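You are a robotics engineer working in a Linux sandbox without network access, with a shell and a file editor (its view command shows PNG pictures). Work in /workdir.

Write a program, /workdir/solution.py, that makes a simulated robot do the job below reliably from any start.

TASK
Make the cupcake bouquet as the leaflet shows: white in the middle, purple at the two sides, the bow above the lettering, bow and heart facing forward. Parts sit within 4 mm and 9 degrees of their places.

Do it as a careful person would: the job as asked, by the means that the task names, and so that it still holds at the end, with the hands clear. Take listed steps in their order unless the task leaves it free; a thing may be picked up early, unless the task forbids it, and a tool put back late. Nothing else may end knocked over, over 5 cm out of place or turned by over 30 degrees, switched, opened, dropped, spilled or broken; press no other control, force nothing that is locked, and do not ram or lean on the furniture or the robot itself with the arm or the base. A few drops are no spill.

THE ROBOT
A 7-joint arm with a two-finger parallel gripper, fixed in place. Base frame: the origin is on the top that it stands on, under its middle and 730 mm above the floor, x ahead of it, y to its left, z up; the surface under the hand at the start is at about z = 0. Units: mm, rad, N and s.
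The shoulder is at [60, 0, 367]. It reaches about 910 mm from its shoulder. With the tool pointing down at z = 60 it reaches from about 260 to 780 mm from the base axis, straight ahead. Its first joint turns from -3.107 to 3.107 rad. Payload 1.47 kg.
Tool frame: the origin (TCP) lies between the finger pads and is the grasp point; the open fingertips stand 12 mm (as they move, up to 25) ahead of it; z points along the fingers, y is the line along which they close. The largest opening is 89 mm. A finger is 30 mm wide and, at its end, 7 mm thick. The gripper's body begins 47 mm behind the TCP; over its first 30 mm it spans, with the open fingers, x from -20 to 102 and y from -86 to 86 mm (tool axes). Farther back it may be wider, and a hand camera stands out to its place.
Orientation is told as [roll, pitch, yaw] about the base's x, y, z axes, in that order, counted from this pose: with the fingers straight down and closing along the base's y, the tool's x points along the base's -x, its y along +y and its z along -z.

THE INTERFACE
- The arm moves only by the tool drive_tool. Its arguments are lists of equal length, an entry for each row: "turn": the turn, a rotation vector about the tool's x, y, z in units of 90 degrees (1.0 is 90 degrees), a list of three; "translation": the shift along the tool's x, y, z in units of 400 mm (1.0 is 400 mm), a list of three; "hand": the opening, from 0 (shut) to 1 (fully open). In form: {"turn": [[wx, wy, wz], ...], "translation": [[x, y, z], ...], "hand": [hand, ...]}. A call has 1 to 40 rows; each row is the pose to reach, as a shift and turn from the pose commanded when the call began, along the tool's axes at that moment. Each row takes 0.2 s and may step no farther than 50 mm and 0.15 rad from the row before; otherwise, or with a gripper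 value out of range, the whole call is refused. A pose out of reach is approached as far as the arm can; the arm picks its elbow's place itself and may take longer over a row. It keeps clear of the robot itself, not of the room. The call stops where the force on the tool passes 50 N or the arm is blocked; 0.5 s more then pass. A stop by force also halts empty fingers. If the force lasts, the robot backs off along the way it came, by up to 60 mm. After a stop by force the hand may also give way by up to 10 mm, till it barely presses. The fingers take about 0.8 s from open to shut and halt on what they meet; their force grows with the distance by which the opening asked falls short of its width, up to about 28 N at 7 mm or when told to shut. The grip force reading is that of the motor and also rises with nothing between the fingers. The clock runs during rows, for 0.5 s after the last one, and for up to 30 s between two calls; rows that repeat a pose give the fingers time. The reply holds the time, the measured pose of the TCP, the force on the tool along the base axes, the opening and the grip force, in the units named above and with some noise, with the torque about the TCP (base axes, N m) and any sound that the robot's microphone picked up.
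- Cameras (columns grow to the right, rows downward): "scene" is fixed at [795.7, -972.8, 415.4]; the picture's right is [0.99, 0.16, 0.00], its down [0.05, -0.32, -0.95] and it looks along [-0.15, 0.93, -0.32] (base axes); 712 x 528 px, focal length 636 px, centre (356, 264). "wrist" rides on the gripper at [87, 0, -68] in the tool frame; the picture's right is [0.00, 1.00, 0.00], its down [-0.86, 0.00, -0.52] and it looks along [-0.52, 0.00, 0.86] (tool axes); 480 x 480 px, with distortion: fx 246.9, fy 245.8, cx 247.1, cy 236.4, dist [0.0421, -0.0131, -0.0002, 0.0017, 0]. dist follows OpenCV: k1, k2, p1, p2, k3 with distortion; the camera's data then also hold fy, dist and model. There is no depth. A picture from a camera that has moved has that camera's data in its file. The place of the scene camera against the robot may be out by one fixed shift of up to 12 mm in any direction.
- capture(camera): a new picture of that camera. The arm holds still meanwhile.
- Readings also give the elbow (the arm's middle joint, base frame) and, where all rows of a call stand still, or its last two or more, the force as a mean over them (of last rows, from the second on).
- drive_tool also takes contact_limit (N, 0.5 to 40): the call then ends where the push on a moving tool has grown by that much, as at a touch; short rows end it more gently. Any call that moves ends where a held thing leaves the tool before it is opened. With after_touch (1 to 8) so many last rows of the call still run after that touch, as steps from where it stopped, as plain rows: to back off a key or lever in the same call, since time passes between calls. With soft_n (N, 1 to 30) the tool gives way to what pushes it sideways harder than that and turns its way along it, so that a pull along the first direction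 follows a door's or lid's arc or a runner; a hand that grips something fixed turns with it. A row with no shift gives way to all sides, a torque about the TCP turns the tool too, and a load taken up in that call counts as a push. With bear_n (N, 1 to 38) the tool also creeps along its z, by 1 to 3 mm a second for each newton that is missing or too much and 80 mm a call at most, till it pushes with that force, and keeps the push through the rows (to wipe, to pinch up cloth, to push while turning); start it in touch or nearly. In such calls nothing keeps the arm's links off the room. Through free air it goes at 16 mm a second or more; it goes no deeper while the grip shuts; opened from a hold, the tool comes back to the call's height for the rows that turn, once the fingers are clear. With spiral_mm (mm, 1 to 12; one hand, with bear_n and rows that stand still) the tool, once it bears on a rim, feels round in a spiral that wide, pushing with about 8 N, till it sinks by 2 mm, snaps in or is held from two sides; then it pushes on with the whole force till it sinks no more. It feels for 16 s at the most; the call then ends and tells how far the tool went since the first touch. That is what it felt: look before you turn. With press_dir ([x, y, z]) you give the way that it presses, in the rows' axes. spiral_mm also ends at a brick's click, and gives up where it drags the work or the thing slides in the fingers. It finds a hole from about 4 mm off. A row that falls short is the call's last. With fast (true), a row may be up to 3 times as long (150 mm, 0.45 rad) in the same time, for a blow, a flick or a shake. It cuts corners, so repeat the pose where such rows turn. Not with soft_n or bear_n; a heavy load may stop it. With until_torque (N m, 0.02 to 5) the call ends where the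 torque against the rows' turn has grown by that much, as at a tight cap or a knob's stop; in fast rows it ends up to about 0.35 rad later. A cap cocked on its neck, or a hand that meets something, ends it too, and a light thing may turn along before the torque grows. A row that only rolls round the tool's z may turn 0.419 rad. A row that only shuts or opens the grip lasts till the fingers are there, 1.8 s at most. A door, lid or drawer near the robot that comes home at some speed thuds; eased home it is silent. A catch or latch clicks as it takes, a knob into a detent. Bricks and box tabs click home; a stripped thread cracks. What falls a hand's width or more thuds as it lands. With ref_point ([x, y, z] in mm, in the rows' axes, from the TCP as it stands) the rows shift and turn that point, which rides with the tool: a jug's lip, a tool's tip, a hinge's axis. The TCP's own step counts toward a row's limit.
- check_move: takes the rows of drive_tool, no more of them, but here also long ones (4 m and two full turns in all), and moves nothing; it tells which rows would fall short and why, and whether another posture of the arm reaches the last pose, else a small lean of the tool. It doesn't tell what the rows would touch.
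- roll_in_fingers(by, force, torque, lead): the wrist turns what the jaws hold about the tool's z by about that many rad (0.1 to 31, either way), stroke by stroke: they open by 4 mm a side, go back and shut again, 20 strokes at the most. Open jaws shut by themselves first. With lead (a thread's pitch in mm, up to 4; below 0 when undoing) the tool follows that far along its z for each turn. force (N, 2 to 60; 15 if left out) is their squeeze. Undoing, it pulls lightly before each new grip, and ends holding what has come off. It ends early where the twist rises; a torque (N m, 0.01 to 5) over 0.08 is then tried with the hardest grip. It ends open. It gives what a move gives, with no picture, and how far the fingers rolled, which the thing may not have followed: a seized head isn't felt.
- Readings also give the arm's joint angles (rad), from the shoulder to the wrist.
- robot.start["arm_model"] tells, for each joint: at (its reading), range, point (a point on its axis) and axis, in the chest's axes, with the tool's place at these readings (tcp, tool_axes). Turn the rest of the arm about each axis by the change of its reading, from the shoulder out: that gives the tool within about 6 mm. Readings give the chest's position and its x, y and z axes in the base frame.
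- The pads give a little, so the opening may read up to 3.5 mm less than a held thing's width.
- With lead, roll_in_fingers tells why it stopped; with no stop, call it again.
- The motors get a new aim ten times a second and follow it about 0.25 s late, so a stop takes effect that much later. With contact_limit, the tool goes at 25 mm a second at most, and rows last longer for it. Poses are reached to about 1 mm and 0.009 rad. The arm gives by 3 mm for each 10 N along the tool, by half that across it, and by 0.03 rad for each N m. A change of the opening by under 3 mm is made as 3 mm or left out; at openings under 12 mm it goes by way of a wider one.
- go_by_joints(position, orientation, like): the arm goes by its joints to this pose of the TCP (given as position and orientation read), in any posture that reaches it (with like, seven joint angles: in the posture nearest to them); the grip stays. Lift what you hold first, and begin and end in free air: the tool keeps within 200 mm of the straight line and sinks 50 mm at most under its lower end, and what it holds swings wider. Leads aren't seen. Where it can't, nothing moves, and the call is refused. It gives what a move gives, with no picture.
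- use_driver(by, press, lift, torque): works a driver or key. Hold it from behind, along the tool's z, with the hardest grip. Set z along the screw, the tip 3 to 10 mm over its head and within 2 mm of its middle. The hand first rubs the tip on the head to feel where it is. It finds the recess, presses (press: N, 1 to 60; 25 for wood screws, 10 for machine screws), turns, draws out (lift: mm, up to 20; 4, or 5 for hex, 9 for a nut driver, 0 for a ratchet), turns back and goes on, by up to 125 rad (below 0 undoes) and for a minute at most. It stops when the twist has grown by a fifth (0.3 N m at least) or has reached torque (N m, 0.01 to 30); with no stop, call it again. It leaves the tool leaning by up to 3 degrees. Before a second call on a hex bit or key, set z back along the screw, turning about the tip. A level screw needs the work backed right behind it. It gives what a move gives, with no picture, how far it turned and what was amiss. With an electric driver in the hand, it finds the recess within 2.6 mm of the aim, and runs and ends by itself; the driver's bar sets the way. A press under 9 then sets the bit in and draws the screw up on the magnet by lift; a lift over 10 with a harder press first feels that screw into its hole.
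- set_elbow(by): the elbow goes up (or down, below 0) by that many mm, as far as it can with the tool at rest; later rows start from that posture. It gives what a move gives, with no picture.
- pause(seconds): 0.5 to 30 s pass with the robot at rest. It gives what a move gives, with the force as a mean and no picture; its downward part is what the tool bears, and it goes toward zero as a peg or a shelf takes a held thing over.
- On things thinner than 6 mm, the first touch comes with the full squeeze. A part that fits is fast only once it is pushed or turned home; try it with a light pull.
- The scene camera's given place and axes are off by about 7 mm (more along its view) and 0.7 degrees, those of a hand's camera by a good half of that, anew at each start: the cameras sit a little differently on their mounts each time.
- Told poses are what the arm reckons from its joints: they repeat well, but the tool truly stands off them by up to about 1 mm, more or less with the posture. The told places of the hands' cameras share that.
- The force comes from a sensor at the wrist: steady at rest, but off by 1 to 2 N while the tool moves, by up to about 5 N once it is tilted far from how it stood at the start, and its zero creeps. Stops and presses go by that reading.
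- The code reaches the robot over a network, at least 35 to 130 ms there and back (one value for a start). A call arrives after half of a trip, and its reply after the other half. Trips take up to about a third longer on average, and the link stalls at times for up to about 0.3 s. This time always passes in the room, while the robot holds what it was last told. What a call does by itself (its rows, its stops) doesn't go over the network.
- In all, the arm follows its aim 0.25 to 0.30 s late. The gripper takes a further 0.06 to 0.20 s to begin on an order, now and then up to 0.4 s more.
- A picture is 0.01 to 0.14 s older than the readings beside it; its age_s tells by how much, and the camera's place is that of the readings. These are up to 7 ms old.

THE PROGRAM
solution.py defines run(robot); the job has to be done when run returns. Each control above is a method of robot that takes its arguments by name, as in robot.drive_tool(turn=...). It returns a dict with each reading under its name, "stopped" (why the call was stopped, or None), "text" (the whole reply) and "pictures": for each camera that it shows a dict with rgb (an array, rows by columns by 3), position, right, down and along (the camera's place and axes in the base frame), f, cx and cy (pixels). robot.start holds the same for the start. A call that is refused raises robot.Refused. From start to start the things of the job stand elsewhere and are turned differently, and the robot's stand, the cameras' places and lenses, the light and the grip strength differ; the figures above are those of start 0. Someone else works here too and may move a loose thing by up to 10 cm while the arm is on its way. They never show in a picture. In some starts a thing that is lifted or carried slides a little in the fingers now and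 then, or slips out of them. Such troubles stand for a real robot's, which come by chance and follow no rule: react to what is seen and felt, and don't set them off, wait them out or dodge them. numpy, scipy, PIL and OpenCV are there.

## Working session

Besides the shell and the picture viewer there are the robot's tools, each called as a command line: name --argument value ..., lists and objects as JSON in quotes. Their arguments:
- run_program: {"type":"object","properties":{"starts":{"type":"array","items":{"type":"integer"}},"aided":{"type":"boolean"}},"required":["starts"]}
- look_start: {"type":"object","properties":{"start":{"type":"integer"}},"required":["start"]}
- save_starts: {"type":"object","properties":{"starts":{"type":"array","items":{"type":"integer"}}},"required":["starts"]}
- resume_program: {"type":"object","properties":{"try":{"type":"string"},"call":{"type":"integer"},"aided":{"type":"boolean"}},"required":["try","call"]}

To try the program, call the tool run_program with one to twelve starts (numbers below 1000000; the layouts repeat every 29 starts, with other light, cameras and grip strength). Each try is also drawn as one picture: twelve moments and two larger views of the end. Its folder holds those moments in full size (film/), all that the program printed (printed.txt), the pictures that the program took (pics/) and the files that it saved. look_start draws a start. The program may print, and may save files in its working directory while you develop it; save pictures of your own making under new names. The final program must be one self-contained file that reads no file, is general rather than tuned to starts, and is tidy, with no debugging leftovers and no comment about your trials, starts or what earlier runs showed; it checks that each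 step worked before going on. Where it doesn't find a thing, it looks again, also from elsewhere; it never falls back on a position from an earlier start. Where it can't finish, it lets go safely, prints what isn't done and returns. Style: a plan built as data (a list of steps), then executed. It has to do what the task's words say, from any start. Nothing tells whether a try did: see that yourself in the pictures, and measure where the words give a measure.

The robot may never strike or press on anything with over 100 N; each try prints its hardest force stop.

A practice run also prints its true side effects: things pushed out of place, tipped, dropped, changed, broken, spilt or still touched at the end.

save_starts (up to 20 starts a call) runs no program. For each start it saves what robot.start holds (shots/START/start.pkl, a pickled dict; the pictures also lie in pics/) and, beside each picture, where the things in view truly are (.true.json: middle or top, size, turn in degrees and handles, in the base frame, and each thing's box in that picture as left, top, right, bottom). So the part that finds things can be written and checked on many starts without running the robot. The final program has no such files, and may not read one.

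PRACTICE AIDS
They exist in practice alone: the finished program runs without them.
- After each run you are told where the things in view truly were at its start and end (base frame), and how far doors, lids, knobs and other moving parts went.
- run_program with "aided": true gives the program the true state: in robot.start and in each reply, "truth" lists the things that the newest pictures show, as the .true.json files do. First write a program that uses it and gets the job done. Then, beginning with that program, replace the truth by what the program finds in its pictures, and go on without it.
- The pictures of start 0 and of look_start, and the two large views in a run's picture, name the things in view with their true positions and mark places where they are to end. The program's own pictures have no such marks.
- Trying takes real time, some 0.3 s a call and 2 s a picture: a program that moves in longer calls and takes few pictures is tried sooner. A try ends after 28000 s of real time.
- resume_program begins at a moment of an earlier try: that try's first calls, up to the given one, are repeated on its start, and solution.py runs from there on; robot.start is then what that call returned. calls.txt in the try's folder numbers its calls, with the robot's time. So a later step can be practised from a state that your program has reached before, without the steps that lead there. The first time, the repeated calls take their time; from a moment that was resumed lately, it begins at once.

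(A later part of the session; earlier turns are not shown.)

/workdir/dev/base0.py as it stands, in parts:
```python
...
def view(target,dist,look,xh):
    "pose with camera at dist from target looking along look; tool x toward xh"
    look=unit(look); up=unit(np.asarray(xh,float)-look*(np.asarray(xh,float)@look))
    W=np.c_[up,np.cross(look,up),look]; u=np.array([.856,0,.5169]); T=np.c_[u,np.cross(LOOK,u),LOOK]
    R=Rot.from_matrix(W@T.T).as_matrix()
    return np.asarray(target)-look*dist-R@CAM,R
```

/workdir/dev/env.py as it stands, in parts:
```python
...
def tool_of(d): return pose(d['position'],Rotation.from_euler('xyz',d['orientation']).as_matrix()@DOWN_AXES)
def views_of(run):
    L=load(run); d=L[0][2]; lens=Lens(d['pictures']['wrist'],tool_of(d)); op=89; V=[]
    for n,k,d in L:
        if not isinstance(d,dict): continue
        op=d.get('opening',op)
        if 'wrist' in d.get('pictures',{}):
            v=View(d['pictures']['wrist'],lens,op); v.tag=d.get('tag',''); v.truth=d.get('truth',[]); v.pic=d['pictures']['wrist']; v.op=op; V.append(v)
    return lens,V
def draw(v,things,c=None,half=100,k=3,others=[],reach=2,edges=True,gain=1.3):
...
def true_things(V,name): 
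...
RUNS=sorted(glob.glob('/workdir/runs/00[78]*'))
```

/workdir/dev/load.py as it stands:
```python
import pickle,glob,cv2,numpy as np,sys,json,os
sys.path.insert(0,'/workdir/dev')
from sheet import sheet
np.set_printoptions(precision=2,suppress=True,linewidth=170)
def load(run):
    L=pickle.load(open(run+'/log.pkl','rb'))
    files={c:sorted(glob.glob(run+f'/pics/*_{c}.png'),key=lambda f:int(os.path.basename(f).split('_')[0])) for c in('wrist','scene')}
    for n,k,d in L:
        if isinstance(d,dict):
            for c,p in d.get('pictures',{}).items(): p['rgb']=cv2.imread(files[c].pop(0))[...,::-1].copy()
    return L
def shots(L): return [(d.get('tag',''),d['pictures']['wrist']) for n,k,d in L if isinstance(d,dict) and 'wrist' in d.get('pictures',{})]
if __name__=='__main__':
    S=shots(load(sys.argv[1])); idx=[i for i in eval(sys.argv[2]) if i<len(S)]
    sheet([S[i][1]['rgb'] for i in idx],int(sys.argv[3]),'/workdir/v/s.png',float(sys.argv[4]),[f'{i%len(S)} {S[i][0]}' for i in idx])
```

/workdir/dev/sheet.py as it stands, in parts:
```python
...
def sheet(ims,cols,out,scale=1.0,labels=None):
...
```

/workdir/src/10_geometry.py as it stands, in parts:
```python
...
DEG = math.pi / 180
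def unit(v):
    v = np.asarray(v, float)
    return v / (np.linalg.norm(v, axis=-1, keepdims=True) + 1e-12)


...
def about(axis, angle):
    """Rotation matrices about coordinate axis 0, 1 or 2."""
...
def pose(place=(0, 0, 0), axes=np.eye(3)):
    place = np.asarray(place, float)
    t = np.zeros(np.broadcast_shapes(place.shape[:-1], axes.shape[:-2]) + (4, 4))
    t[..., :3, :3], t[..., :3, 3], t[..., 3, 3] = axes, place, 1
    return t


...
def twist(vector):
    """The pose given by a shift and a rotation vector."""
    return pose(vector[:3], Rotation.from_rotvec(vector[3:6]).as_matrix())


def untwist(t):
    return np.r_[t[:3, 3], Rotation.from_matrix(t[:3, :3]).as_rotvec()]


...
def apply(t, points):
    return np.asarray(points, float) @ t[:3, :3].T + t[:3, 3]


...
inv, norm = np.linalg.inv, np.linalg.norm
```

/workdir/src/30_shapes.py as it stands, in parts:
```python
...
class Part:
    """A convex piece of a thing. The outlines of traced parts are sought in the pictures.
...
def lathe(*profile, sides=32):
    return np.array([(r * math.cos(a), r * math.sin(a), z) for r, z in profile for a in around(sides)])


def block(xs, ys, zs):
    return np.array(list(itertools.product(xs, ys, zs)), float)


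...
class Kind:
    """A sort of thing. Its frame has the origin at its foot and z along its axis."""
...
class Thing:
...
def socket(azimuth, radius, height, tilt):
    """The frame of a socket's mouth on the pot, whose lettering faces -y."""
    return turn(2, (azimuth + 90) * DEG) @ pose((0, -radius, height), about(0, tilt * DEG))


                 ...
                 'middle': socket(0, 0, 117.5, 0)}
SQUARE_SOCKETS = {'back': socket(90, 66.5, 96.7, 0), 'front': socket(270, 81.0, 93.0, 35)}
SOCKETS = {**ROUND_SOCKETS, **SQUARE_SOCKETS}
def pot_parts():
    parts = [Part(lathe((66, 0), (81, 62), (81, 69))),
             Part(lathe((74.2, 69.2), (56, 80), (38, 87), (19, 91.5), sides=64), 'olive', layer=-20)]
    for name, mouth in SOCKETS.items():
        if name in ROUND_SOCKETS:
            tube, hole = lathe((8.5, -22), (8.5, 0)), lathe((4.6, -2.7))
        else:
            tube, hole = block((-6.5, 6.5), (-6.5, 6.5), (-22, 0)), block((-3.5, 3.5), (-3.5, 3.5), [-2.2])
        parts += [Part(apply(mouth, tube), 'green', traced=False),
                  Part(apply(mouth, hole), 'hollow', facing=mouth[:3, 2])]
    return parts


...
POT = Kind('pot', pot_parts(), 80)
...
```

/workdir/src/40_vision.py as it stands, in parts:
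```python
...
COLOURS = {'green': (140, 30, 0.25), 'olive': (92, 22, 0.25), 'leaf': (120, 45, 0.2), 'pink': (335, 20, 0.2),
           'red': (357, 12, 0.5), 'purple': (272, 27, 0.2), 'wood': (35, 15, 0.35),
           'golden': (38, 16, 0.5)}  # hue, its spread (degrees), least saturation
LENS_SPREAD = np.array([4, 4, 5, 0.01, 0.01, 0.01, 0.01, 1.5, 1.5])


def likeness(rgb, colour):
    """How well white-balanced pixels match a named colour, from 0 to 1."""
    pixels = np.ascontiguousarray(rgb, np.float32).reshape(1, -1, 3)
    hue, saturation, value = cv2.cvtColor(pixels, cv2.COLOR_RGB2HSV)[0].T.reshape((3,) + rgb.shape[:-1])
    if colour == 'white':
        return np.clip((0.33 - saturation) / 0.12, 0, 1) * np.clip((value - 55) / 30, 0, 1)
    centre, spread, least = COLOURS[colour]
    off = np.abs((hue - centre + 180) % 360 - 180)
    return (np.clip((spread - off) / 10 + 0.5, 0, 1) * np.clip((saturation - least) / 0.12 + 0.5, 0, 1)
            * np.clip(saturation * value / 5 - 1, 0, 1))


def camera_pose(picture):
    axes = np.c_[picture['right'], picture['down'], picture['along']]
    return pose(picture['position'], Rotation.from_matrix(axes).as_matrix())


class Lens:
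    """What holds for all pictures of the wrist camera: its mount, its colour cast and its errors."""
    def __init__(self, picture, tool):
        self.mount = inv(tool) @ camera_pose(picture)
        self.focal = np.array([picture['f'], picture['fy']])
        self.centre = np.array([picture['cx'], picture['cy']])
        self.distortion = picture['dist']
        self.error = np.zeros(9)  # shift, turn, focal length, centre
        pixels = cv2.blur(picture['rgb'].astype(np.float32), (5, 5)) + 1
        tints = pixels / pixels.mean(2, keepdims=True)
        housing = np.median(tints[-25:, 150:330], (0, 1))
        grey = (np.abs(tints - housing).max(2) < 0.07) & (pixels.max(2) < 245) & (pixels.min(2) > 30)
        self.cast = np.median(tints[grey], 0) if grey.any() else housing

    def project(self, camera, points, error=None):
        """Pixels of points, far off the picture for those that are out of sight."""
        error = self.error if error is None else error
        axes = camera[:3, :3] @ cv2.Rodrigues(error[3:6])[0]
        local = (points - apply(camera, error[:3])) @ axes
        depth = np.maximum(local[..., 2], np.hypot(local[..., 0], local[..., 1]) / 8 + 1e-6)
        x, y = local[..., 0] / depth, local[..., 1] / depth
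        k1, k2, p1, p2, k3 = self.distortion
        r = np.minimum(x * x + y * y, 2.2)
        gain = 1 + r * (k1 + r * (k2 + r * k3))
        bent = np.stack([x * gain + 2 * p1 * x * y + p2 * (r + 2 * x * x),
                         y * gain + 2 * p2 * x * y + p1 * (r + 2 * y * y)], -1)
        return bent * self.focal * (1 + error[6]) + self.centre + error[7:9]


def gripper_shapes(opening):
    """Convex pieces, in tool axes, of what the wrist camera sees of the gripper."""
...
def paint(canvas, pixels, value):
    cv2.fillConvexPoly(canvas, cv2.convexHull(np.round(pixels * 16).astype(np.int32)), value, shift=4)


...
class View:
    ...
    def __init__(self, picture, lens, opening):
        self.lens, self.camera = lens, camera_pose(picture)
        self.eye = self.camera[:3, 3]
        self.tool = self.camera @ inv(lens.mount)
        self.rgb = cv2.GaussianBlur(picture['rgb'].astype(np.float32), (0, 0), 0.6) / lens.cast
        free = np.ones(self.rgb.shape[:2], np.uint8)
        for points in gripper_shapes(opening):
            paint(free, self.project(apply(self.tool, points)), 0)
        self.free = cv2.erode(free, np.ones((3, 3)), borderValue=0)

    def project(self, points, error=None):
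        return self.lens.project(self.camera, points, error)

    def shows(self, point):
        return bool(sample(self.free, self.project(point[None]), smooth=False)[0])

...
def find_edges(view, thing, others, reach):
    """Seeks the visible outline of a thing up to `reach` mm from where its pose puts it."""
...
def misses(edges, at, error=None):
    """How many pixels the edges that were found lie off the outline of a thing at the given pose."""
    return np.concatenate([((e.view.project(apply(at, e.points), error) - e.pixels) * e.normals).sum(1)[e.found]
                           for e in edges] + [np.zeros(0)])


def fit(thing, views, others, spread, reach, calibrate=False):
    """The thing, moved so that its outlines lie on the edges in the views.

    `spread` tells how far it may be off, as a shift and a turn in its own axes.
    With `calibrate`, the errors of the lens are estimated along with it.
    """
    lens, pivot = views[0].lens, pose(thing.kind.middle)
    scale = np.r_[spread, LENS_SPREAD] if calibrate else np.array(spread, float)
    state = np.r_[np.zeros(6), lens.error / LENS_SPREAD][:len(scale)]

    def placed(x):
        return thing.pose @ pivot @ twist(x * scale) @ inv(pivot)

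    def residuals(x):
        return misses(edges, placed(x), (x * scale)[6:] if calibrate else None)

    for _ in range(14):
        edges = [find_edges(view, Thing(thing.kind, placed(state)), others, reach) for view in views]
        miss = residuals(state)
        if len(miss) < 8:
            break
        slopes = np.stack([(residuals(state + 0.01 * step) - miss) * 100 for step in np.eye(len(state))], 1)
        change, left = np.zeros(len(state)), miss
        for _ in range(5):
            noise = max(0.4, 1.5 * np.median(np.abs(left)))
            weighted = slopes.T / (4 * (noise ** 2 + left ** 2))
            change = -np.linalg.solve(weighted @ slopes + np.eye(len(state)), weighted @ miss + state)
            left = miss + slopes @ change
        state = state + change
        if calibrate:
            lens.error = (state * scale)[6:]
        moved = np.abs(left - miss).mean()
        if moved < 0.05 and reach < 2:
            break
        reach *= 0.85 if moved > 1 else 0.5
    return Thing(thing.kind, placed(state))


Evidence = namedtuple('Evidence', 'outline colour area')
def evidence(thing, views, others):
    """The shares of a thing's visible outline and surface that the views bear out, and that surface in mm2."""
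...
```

View /workdir/v/s.png

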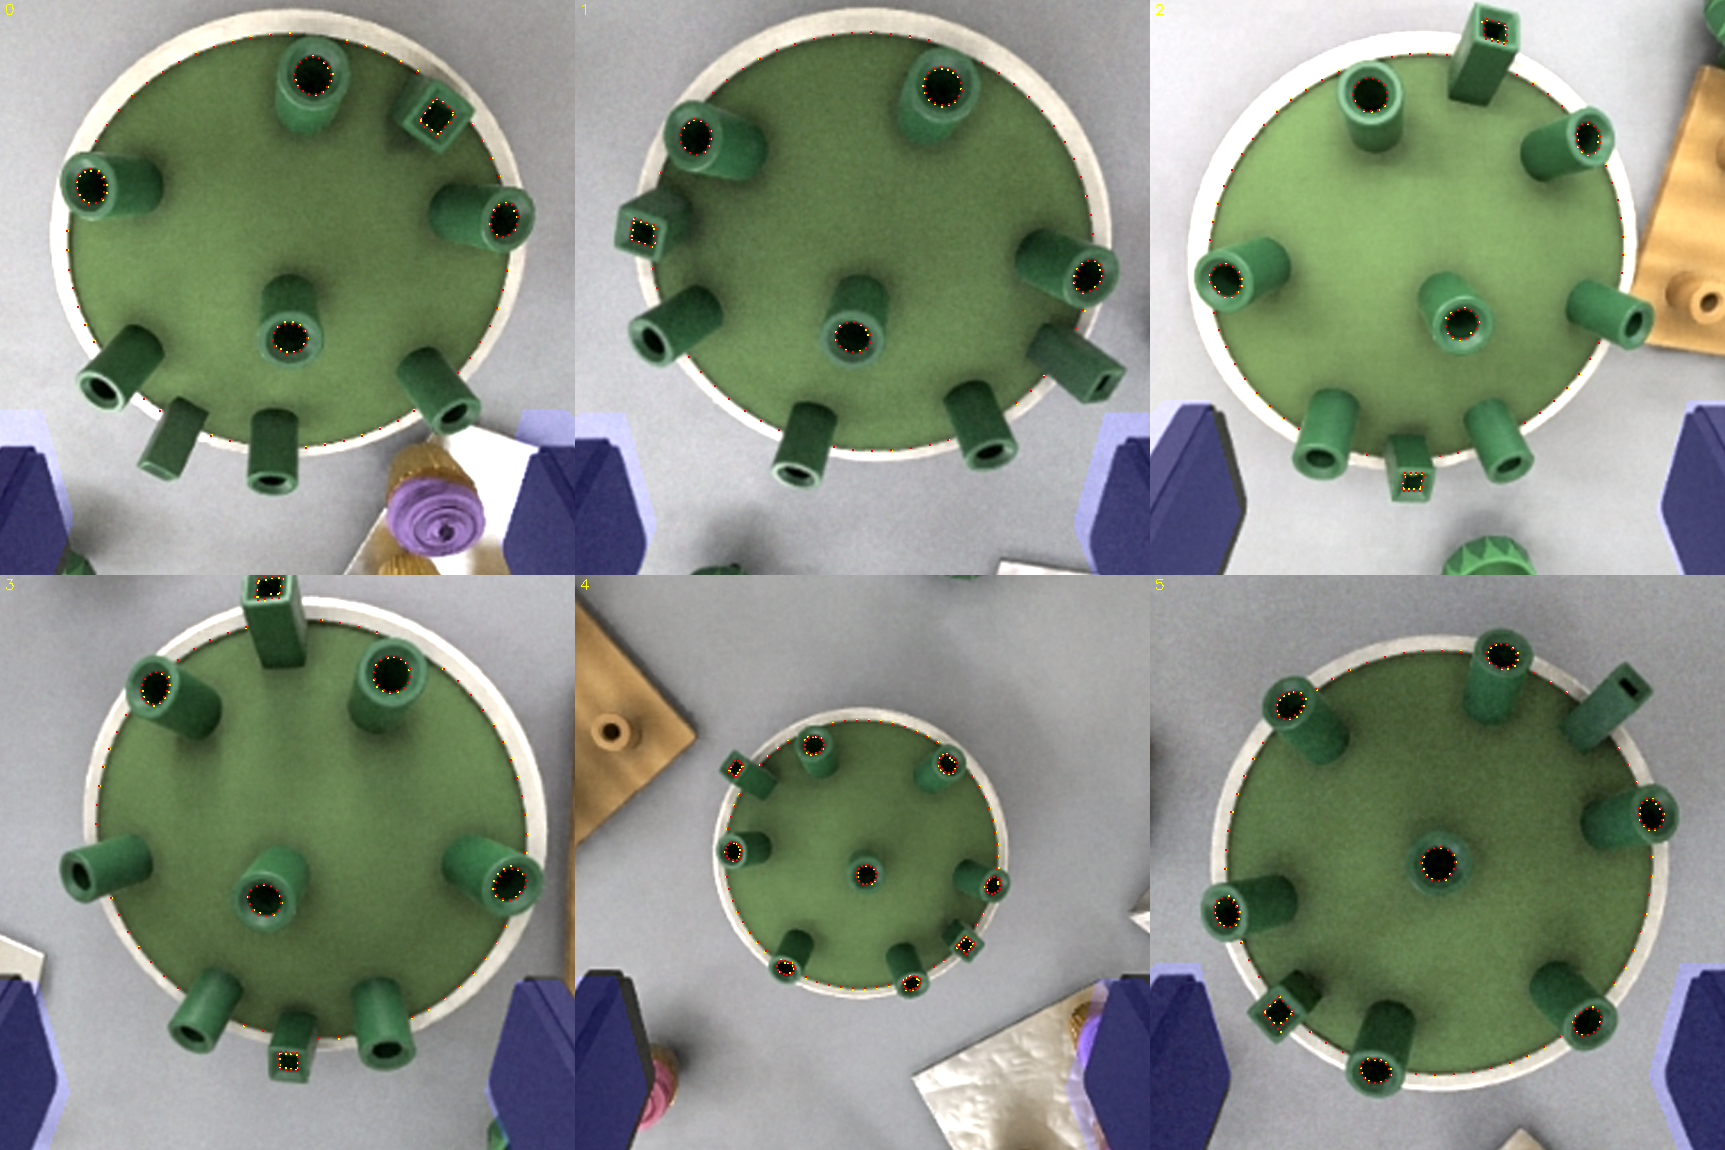

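```bash
cd /workdir && python3 - <<'E'
import re
s=open('src/40_vision.py').read()
s=s.replace('''        self.rgb = cv2.GaussianBlur(picture['rgb'].astype(np.float32), (0, 0), 0.6) / lens.cast
        free = np.ones(self.rgb.shape[:2], np.uint8)
        for points in gripper_shapes(opening):
            paint(free, self.project(apply(self.tool, points)), 0)
        self.free = cv2.erode(free, np.ones((3, 3)), borderValue=0)
''','''        self.rgb = cv2.GaussianBlur(picture['rgb'].astype(np.float32), (0, 0), 0.6) / lens.cast
        self.mask_gripper()

    def mask_gripper(self):
        free = np.ones(self.rgb.shape[:2], np.uint8)
        for points in gripper_shapes(self.opening):
            paint(free, self.project(apply(self.tool, points)), 0)
        self.free = cv2.erode(free, np.ones((3, 3)), borderValue=0)
''').replace("self.lens, self.camera = lens, camera_pose(picture)","self.lens, self.camera, self.opening = lens, camera_pose(picture), opening")
open('src/40_vision.py','w').write(s)
E
cat > dev/p2.py <<'E'
from env import *
cal=pickle.load(open('v/cal.pkl','rb'))
D=[]
for r in RUNS:
    lens,V=views_of(r); lens.error,T=cal[r]; pot=Thing(POT,T)
    for v in V: v.mask_gripper()
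    if r.endswith('18'): print([(v.tag[:5],[t['centre'][:2] for t in true_things([v],'pot')]) for v in V])
    W=[v for v in V if v.shows(pot.middle) and norm(v.eye-pot.middle)<520 and evidence(pot,[v],[]).outline>.75]
    if sum(v.tag=='pot' for v in W)<4: continue
    E=[find_edges(v,pot,[],2) for v in W]
    for v in V: v.rgb=v.pic=None
    D.append((lens,T,[(e.view.camera,e.points[e.found],e.normals[e.found],e.pixels[e.found]) for e in E]))
M=np.array([apply(m,[0,0,-2.5]) for m in SOCKETS.values()]); AX=np.array([m[:3,2] for m in SOCKETS.values()])
names='domeR domeZ ringR ringZ midZ heartY heartZ bowY bowZ holeR sqR pxDome pxHole k1'.split()
def basis(P):
    d=norm(P[:,None]-M,axis=2); j=d.argmin(1); hole=d.min(1)<7; B=np.zeros((len(P),3,11)); rad=unit(P*[1,1,0]); mr=unit(M[j]*[1,1,0]); out=P-M[j]; out=unit(out-AX[j]*(out*AX[j]).sum(1)[:,None])
    B[~hole,:,0]=rad[~hole]; B[~hole,2,1]=1
    for m,a,b in((hole&(j<6),2,3),(hole&(j==6),None,4),(hole&(j==7),5,6),(hole&(j==8),7,8)):
        if a: B[m,:,a]=mr[m]
        B[m,2,b]=1
    B[hole&(j<7),:,9]=out[hole&(j<7)]; B[hole&(j>6),:,10]=out[hole&(j>6)]
    return B,np.c_[~hole,hole]*1.
BB=[[basis(e[1]) for e in d[2]] for d in D]
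def res(k,s,x):
    lens,T,E=D[k]; T=T@twist(x[:6]*[10,10,.3,.001,.001,.1]); lens.distortion=[0.0421+s[13]*.01,-0.0131,-0.0002,0.0017,0]
    return np.concatenate([((lens.project(c,apply(T,P+B@s[:11]),x[6:]*LENS_SPREAD)-U)*N).sum(1)+H@s[11:13] for (c,P,N,U),(B,H) in zip(E,BB[k])])
s=np.zeros(14); xs=[np.r_[np.zeros(6),d[0].error/LENS_SPREAD] for d in D]
for it in range(8):
    n=14+15*len(D); A=np.eye(n); A[:14,:14]*=.1; g=np.r_[s*.1,np.concatenate(xs)]; allr=[]
    for k in range(len(D)):
        r0=res(k,s,xs[k]); allr.append(r0); J=np.stack([(res(k,s+.01*e[:14],xs[k]+.01*e[14:])-r0)*100 for e in np.eye(29)],1); W=J.T/(4*(.1+r0**2))
        i=np.r_[:14,14+15*k:29+15*k]; A[np.ix_(i,i)]+=W@J; g[i]+=W@r0
    dx=-np.linalg.solve(A,g); s=s+dx[:14]; xs=[x+dx[14+15*k:29+15*k] for k,x in enumerate(xs)]
print(np.median(abs(np.concatenate(allr)))); sd=np.sqrt(np.diag(inv(A)))
print({n:(round(float(a),2),round(float(b),2)) for n,a,b in zip(names,s,sd)})
Er=np.array([x[6:]*LENS_SPREAD/[1,1,1,DEG,DEG,DEG,.01,1,1] for x in xs]); print(Er); print(Er.mean(0)); print(Er.std(0)); print(sd[20:29]*LENS_SPREAD/[1,1,1,DEG,DEG,DEG,.01,1,1])
E
python3 dev/p2.py
```

```text
[('', [[351.0, -438.0]]), ('surve', [[351.0, -438.0]]), ('surve', [[351.0, -438.0]]), ('surve', [[351.0, -438.0]]), ('surve', [[351.0, -438.0]]), ('surve', [[351.0, -438.0]]), ('surve', [[351.0, -438.0]]), ('surve', [[351.0, -438.0]]), ('surve', [[351.0, -438.0]]), ('surve', [[351.0, -438.0]]), ('surve', [[351.0, -438.0]]), ('pot', [[351.0, -438.0]]), ('pot', [[351.0, -438.0]]), ('pot', [[351.0, -438.0]]), ('pot', [[351.0, -438.0]]), ('pot', [[351.0, -438.0]]), ('green', [[351.0, -438.0]]), ('green', [[351.0, -438.0]]), ('white', [[351.0, -438.0]]), ('purpl', [[351.0, -438.0]]), ('purpl', [[351.0, -438.0]]), ('pink ', [[351.0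, -438.0]])]
0.20181683907154196
{'domeR': (0.38, 0.06), 'domeZ': (-0.23, 0.12), 'ringR': (0.06, 0.03), 'ringZ': (0.1, 0.12), 'midZ': (-0.05, 0.13), 'heartY': (0.29, 0.05), 'heartZ': (0.15, 0.14), 'bowY': (0.39, 0.06), 'bowZ': (-0.88, 0.24), 'holeR': (0.36, 0.02), 'sqR': (0.01, 0.03), 'pxDome': (0.16, 0.04), 'pxHole': (-0.41, 0.02), 'k1': (0.14, 0.11)}
[[-2.   -5.37  1.62  0.    0.45 -0.18 -0.3  -0.5  -0.18]
 [-0.96 -1.81  3.08  0.06 -0.03  0.31 -0.08 -0.78  0.05]
 [-0.98 -0.79 -2.58  0.03  0.05 -0.15 -0.72  0.15 -0.38]
 [-0.13  2.51  3.    0.25 -0.11 -0.04 -0.82 -1.69 -0.61]
 [-2.91  1.77 -0.36  0.26 -0.01 -0.28 -0.13  0.26 -0.53]
 [-1.15 -0.05  1.84  0.03 -0.12  0.55 -0.38 -0.18 -0.16]
 [-0.29  3.81  4.98 -0.38  0.05  0.03  0.12 -1.27  0.17]
 [-3.25  1.71  0.15 -0.45 -0.25 -0.04 -0.41  0.54 -0.91]
 [-3.43  2.79  1.61 -0.39  0.31 -0.06 -0.19 -0.55 -0.41]
 [ 3.98  2.22 -0.49  0.6  -0.09 -0.21 -0.49 -0.04 -1.4 ]]
[-1.11  0.68  1.28  0.    0.03 -0.01 -0.34 -0.4  -0.43]
[2.04 2.6  2.06 0.32 0.2  0.24 0.27 0.66 0.44]
[0.12 0.18 0.47 0.14 0.15 0.08 0.16 0.63 0.63]
```

```bash
cd /workdir && cat > dev/c3.py <<'E'
from env import *
ims=[]
for i in range(29):
    d=pickle.load(open(f'shots/{i}/start.pkl','rb')); p=d['pictures']['wrist']; l=Lens(p,tool_of(d))
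    ims.append(np.clip(p['rgb']/l.cast,0,255).astype(np.uint8))
    if i==18: print(l.cast)
sheet(ims,8,'v/s.png',.4)
lens,V=views_of('runs/008_start18'); print(lens.cast)
E
python3 dev/c3.py
```

```text
[0.86 1.02 1.12]
[0.86 1.02 1.12]
```

View /workdir/v/s.png

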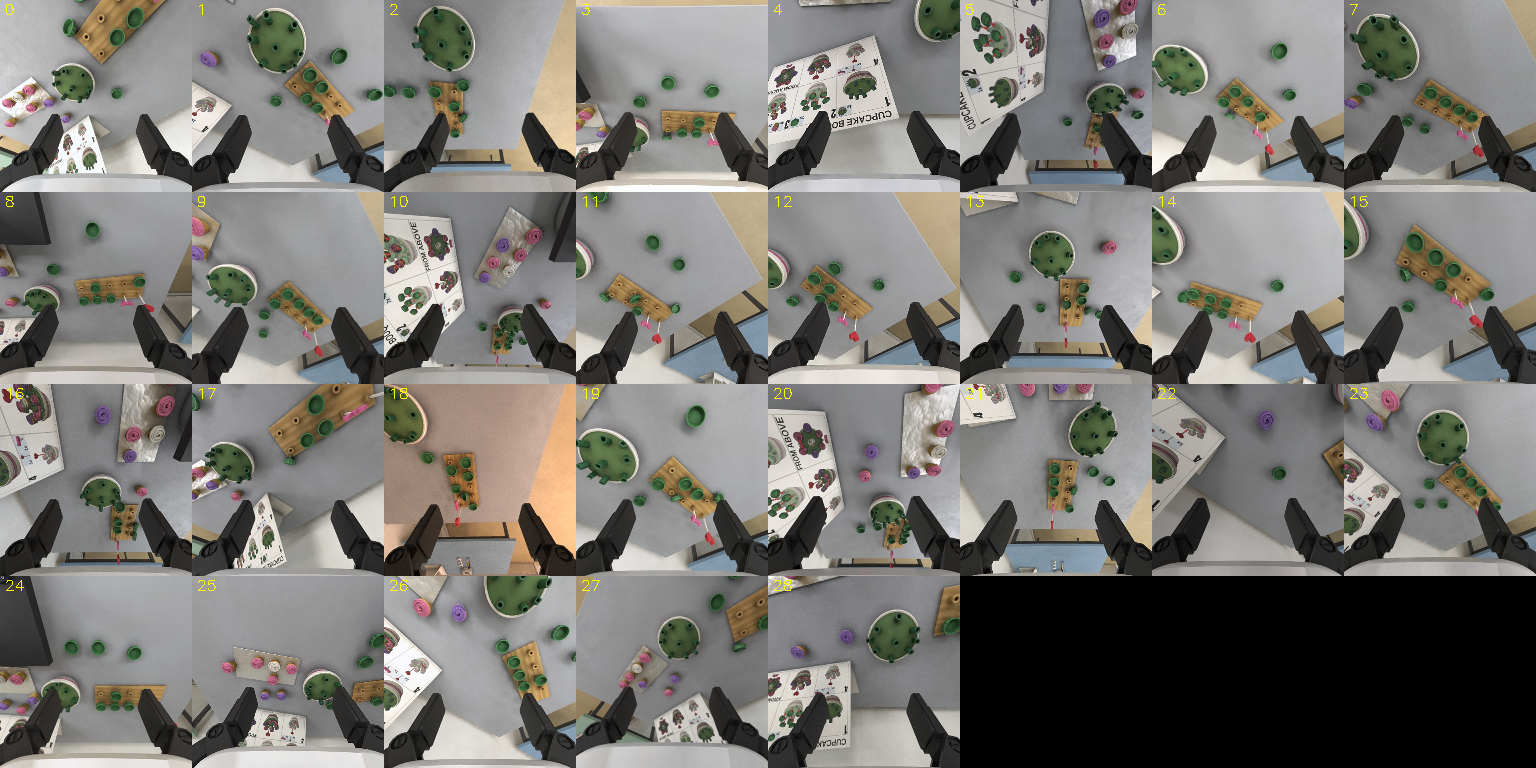

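```bash
cd /workdir && python3 - <<'E'
s=open('src/40_vision.py').read()
a=s.index("        self.error = np.zeros(9)"); b=s.index("    def project(self, camera")
s=s[:a]+'''        self.error = np.r_[np.zeros(6), -0.003, -0.5, -0.5]  # shift, turn, focal length, centre
        self.doubt = np.diag([3, 3, 4, 0.007, 0.007, 0.007, 0.003, 0.7, 0.7])
        pixels = cv2.blur(picture['rgb'].astype(np.float32), (5, 5))[:280].reshape(-1, 3) + 1
        tints = (pixels / pixels.mean(1, keepdims=True))[(pixels.max(1) < 250) & (pixels.min(1) > 0.7 * pixels.max(1))]
        shared = [(np.abs(tints[::20] - tint).max(1) < 0.02).sum() for tint in tints[::500]]
        self.cast = np.median(tints[np.abs(tints - tints[::500][np.argmax(shared)]).max(1) < 0.04], 0)  # the grey table

'''+s[b:]
s=s.replace("LENS_SPREAD = np.array([4, 4, 5, 0.01, 0.01, 0.01, 0.01, 1.5, 1.5])\n","")
s=s.replace('''    centre, spread, least = COLOURS''','''    if colour == 'black':
        return np.clip((0.4 - saturation) / 0.12, 0, 1) * np.clip((130 - value) / 70, 0, 1)
    centre, spread, least = COLOURS''')
s=s.replace('''    lens, pivot = views[0].lens, pose(thing.kind.middle)
    scale = np.r_[spread, LENS_SPREAD] if calibrate else np.array(spread, float)
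    state = np.r_[np.zeros(6), lens.error / LENS_SPREAD][:len(scale)]

    def placed(x):
        return thing.pose @ pivot @ twist(x * scale) @ inv(pivot)

    def residuals(x):
        return misses(edges, placed(x), (x * scale)[6:] if calibrate else None)
''','''    lens, pivot = views[0].lens, pose(thing.kind.middle)
    state, error = np.zeros(15 if calibrate else 6), lens.error
    certainty = np.eye(len(state))

    def placed(x):
        return thing.pose @ pivot @ twist(x[:6] * spread) @ inv(pivot)

    def residuals(x):
        return misses(edges, placed(x), error + lens.doubt @ x[6:] if calibrate else None)
''')
s=s.replace('''            change = -np.linalg.solve(weighted @ slopes + np.eye(len(state)), weighted @ miss + state)
''','''            certainty = weighted @ slopes + np.eye(len(state))
            change = -np.linalg.solve(certainty, weighted @ miss + state)
''').replace('''            lens.error = (state * scale)[6:]
''','''            lens.error = error + lens.doubt @ state[6:]
''').replace('''        reach *= 0.85 if moved > 1 else 0.5
''','''        reach *= 0.85 if moved > 1 else 0.5
    if calibrate:
        lens.doubt = lens.doubt @ np.linalg.cholesky(inv(certainty)[6:, 6:])
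''')
open('src/40_vision.py','w').write(s)
s=open('src/30_shapes.py').read()
s=s.replace("(74.2, 69.2), (56","(74.7, 69.0), (56").replace("socket(90, 66.5, 96.7, 0)","socket(90, 66.8, 96.9, 0)").replace("socket(270, 81.0, 93.0, 35)","socket(270, 81.4, 92.3, 35)").replace("block((-3.5, 3.5), (-3.5, 3.5), [-2.2])","block((-3.25, 3.25), (-3.25, 3.25), [-2.2])").replace("lathe((8.5, -22), (8.5, 0))","lathe((8.5, -24), (8.5, 0))").replace("(-6.5, 6.5), (-22, 0))","(-6.5, 6.5), (-25, 0))")
open('src/30_shapes.py','w').write(s)
E
cat > dev/p1.py <<'E'
from env import *
cal={}
for r in RUNS:
    lens,V=views_of(r); P=[v for v in V if v.tag=='pot']
    t=true_things(P[-1:],'pot')[0]; P=[v for v in P if norm(np.subtract(true_things([v],'pot')[0]['centre'],t['centre']))<2]
    T=pose(np.r_[t['centre'][:2],0],about(2,t['yaw']*DEG))@pose((0,3.25,0))
    S=[v for v in V if v.tag!='pot' and v.shows(T[:3,3]+80*Z) and any(norm(np.subtract(x['centre'],t['centre']))<2 for x in true_things([v],'pot'))]
    pot=fit(Thing(POT,T),P+S,[],(10,10,.5,.002,.002,.1),12,True)
    E=[find_edges(v,pot,[],2) for v in P+S]; m=misses(E,pot.pose)
    d=untwist(inv(T)@pot.pose)
    print(r[-7:],len(P),len(S),'err',lens.error[:3],lens.error[3:6]/DEG,round(lens.error[6]*100,2),lens.error[7:],'pot',d[:3],round(d[5]/DEG,2),'med',np.median(abs(m)).round(2),np.array(evidence(pot,P,[])[:2]))
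    cal[r]=(lens.error,pot.pose)
pickle.dump(cal,open('v/cal.pkl','wb'))
E
python3 dev/p1.py
cat > dev/f1.py <<'E'
from env import *
cal=pickle.load(open('v/cal.pkl','rb'))
def fingers(p):
    half,tip,w,t0,t1=p
    pts=np.r_[block((-w,w),(half,half+t0),[tip]),block((-w,w),(half,half+t1),[tip-24])]
    root=block((-20,20),(half-3,half+20),(tip-20,tip-40))
    return Kind('f',[Part(pts*(1,s,1),'black') for s in(1,-1)]+[Part(root*(1,s,1),layer=100) for s in (1,-1)],0)
VV=[]
for r in RUNS:
    lens,V=views_of(r); lens.error=cal[r][0]; v=[v for v in V if v.tag=='pot'][-1]; v.free[:]=1; VV.append(v); print(V[0].op,end=' ')
p=np.array([44.5,12,15,7,12.])
for reach in (3,2,1.5,1,1):
    K=fingers(p); E=[find_edges(v,Thing(K,v.tool),[],reach) for v in VV]
    def res(x):
        K2=fingers(x); out=[]
        for v,e in zip(VV,E):
            H=[cv2.convexHull(v.project(apply(v.tool,q.points)).astype(np.float32)) for q in K2.parts[:2]]
            out+=[max(cv2.pointPolygonTest(h,(float(a),float(b)),True) for h in H) for a,b in e.pixels[e.found]]
        return np.array(out)
    o=least_squares(res,p,loss='cauchy',f_scale=.7,diff_step=1e-3); p=o.x; print(p,np.median(abs(o.fun)))
for v in VV:
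    t=fit(Thing(fingers(p),v.tool),[v],[],(3,3,3,1e-4,1e-4,.01),2); d=untwist(inv(v.tool)@t.pose); print(d[:3],d[5]/DEG,np.array(evidence(t,[v],[])))
sheet([draw(v,[Thing(fingers(p),v.tool)],half=190,k=2.2)[270:620] for v in VV[:4]],2,'v/s.png')
E
python3 dev/f1.py
```

```text
start11 4 4 err [-2.08 -5.45  1.51] [ 0.08  0.47 -0.12] -0.15 [-0.44 -0.64] pot [-0.61  1.21  0.23] 0.5 med 0.25 [0.92 0.91]
start28 5 7 err [-1.12 -1.86  3.56] [0.09 0.06 0.23] -0.15 [-0.62 -0.07] pot [ 0.68 -0.08  0.44] -0.22 med 0.27 [0.93 0.92]
_start0 5 8 err [-0.99 -0.68 -3.04] [ 0.09 -0.02 -0.13] -0.45 [-0.15 -0.52] pot [0.82 0.36 0.02] -0.01 med 0.21 [0.95 0.92]
start10 5 6 err [-0.07  2.37  3.03] [ 0.17 -0.1  -0.02] -0.83 [-1.54 -0.45] pot [-1.02  0.44 -0.08] 0.13 med 0.28 [0.93 0.91]
start13 5 6 err [-2.83  1.7   0.13] [ 0.27 -0.18 -0.27] -0.27 [-0.43 -0.61] pot [-0.45  0.54  0.45] 0.28 med 0.23 [0.94 0.93]
start16 5 5 err [-1.15  0.06  1.57] [ 0.06 -0.15  0.51] -0.23 [-0.31 -0.18] pot [-0.46 -0.56  0.4 ] -0.11 med 0.23 [0.94 0.92]
start18 5 6 err [ 2.91 -5.9   0.96] [0.06 0.12 0.73] -0.37 [-0.47 -0.33] pot [ 1.53 -0.03  0.48] 0.16 med 0.23 [0.94 0.92]
_start2 3 0 err [-5.61 -0.14 -3.62] [-0.37  0.47 -0.67] -0.33 [-1.65 -0.57] pot [0.87 1.03 0.02] 0.92 med 0.18 [0.93 0.93]
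start20 5 5 err [-0.19  3.58  5.47] [-0.36  0.01  0.07] 0.08 [-1.28 -0.09] pot [ 0.07 -0.93  1.04] -0.22 med 0.24 [0.92 0.93]
start25 5 5 err [-3.2   1.56  0.71] [-0.46 -0.37 -0.04] -0.7 [ 0.07 -1.08] pot [ 0.04 -0.28 -0.1 ] -0.01 med 0.24 [0.94 0.93]
_start4 4 6 err [-3.26  2.65  2.16] [-0.39  0.17 -0.05] -0.4 [-1.06 -0.53] pot [ 0.99  0.41 -0.31] -0.54 med 0.19 [0.95 0.93]
_start8 5 7 err [ 3.93  2.04 -0.58] [ 0.45 -0.04 -0.21] -0.33 [ 0.1 -0.9] pot [-0.06  0.89  0.52] -0.1 med 0.23 [0.93 0.92]
88.8 88.8 88.7 88.7 88.9 88.9 88.8 88.9 88.8 88.8 88.9 88.8 [44.37 12.03 14.67  7.57  7.96] 0.686584106121467
[44.4  12.07 14.77  7.51  7.68] 0.7252485676459455
[44.4  12.07 14.77  7.49  7.68] 0.6962421471179917
[44.41 12.12 14.78  7.47  7.67] 0.6331505470532439
[44.41 12.13 14.79  7.49  7.63] 0.6349399833296593
[-0.42  0.01  0.01] -0.22952970088776667 [  0.91   0.94 747.7 ]
[-0.54 -0.29 -0.72] 0.07364782379970221 [  0.91   0.97 779.3 ]
[-0.55  0.45  0.3 ] -0.164693108757346 [  0.95   0.82 616.97]
[-0.62 -0.47  0.77] 0.1572392932079534 [  0.95   0.94 704.01]
[ 0.3  -0.16  0.17] 0.0434418936433728 [  0.94   0.96 662.95]
[-0.44 -0.17 -0.56] -0.04576340298323798 [  0.95   0.94 719.42]
[-0.05 -0.46  0.14] -0.004470503071664812 [  0.96   0.93 732.27]
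[ 0.12 -0.36 -0.11] -1.0807088525823108 [  0.95   0.92 598.24]
[-0.03 -0.16 -1.59] -0.16638720968203347 [  0.95   0.94 809.11]
[-0.15  0.56  1.21] 0.06385625959899398 [  0.95   0.92 649.91]
[-0.42  0.2   0.74] -0.01907217565458065 [  0.83   0.96 693.69]
[ 0.47  0.12 -0.23] 0.007618514755047137 [  0.95   0.94 644.99]
```

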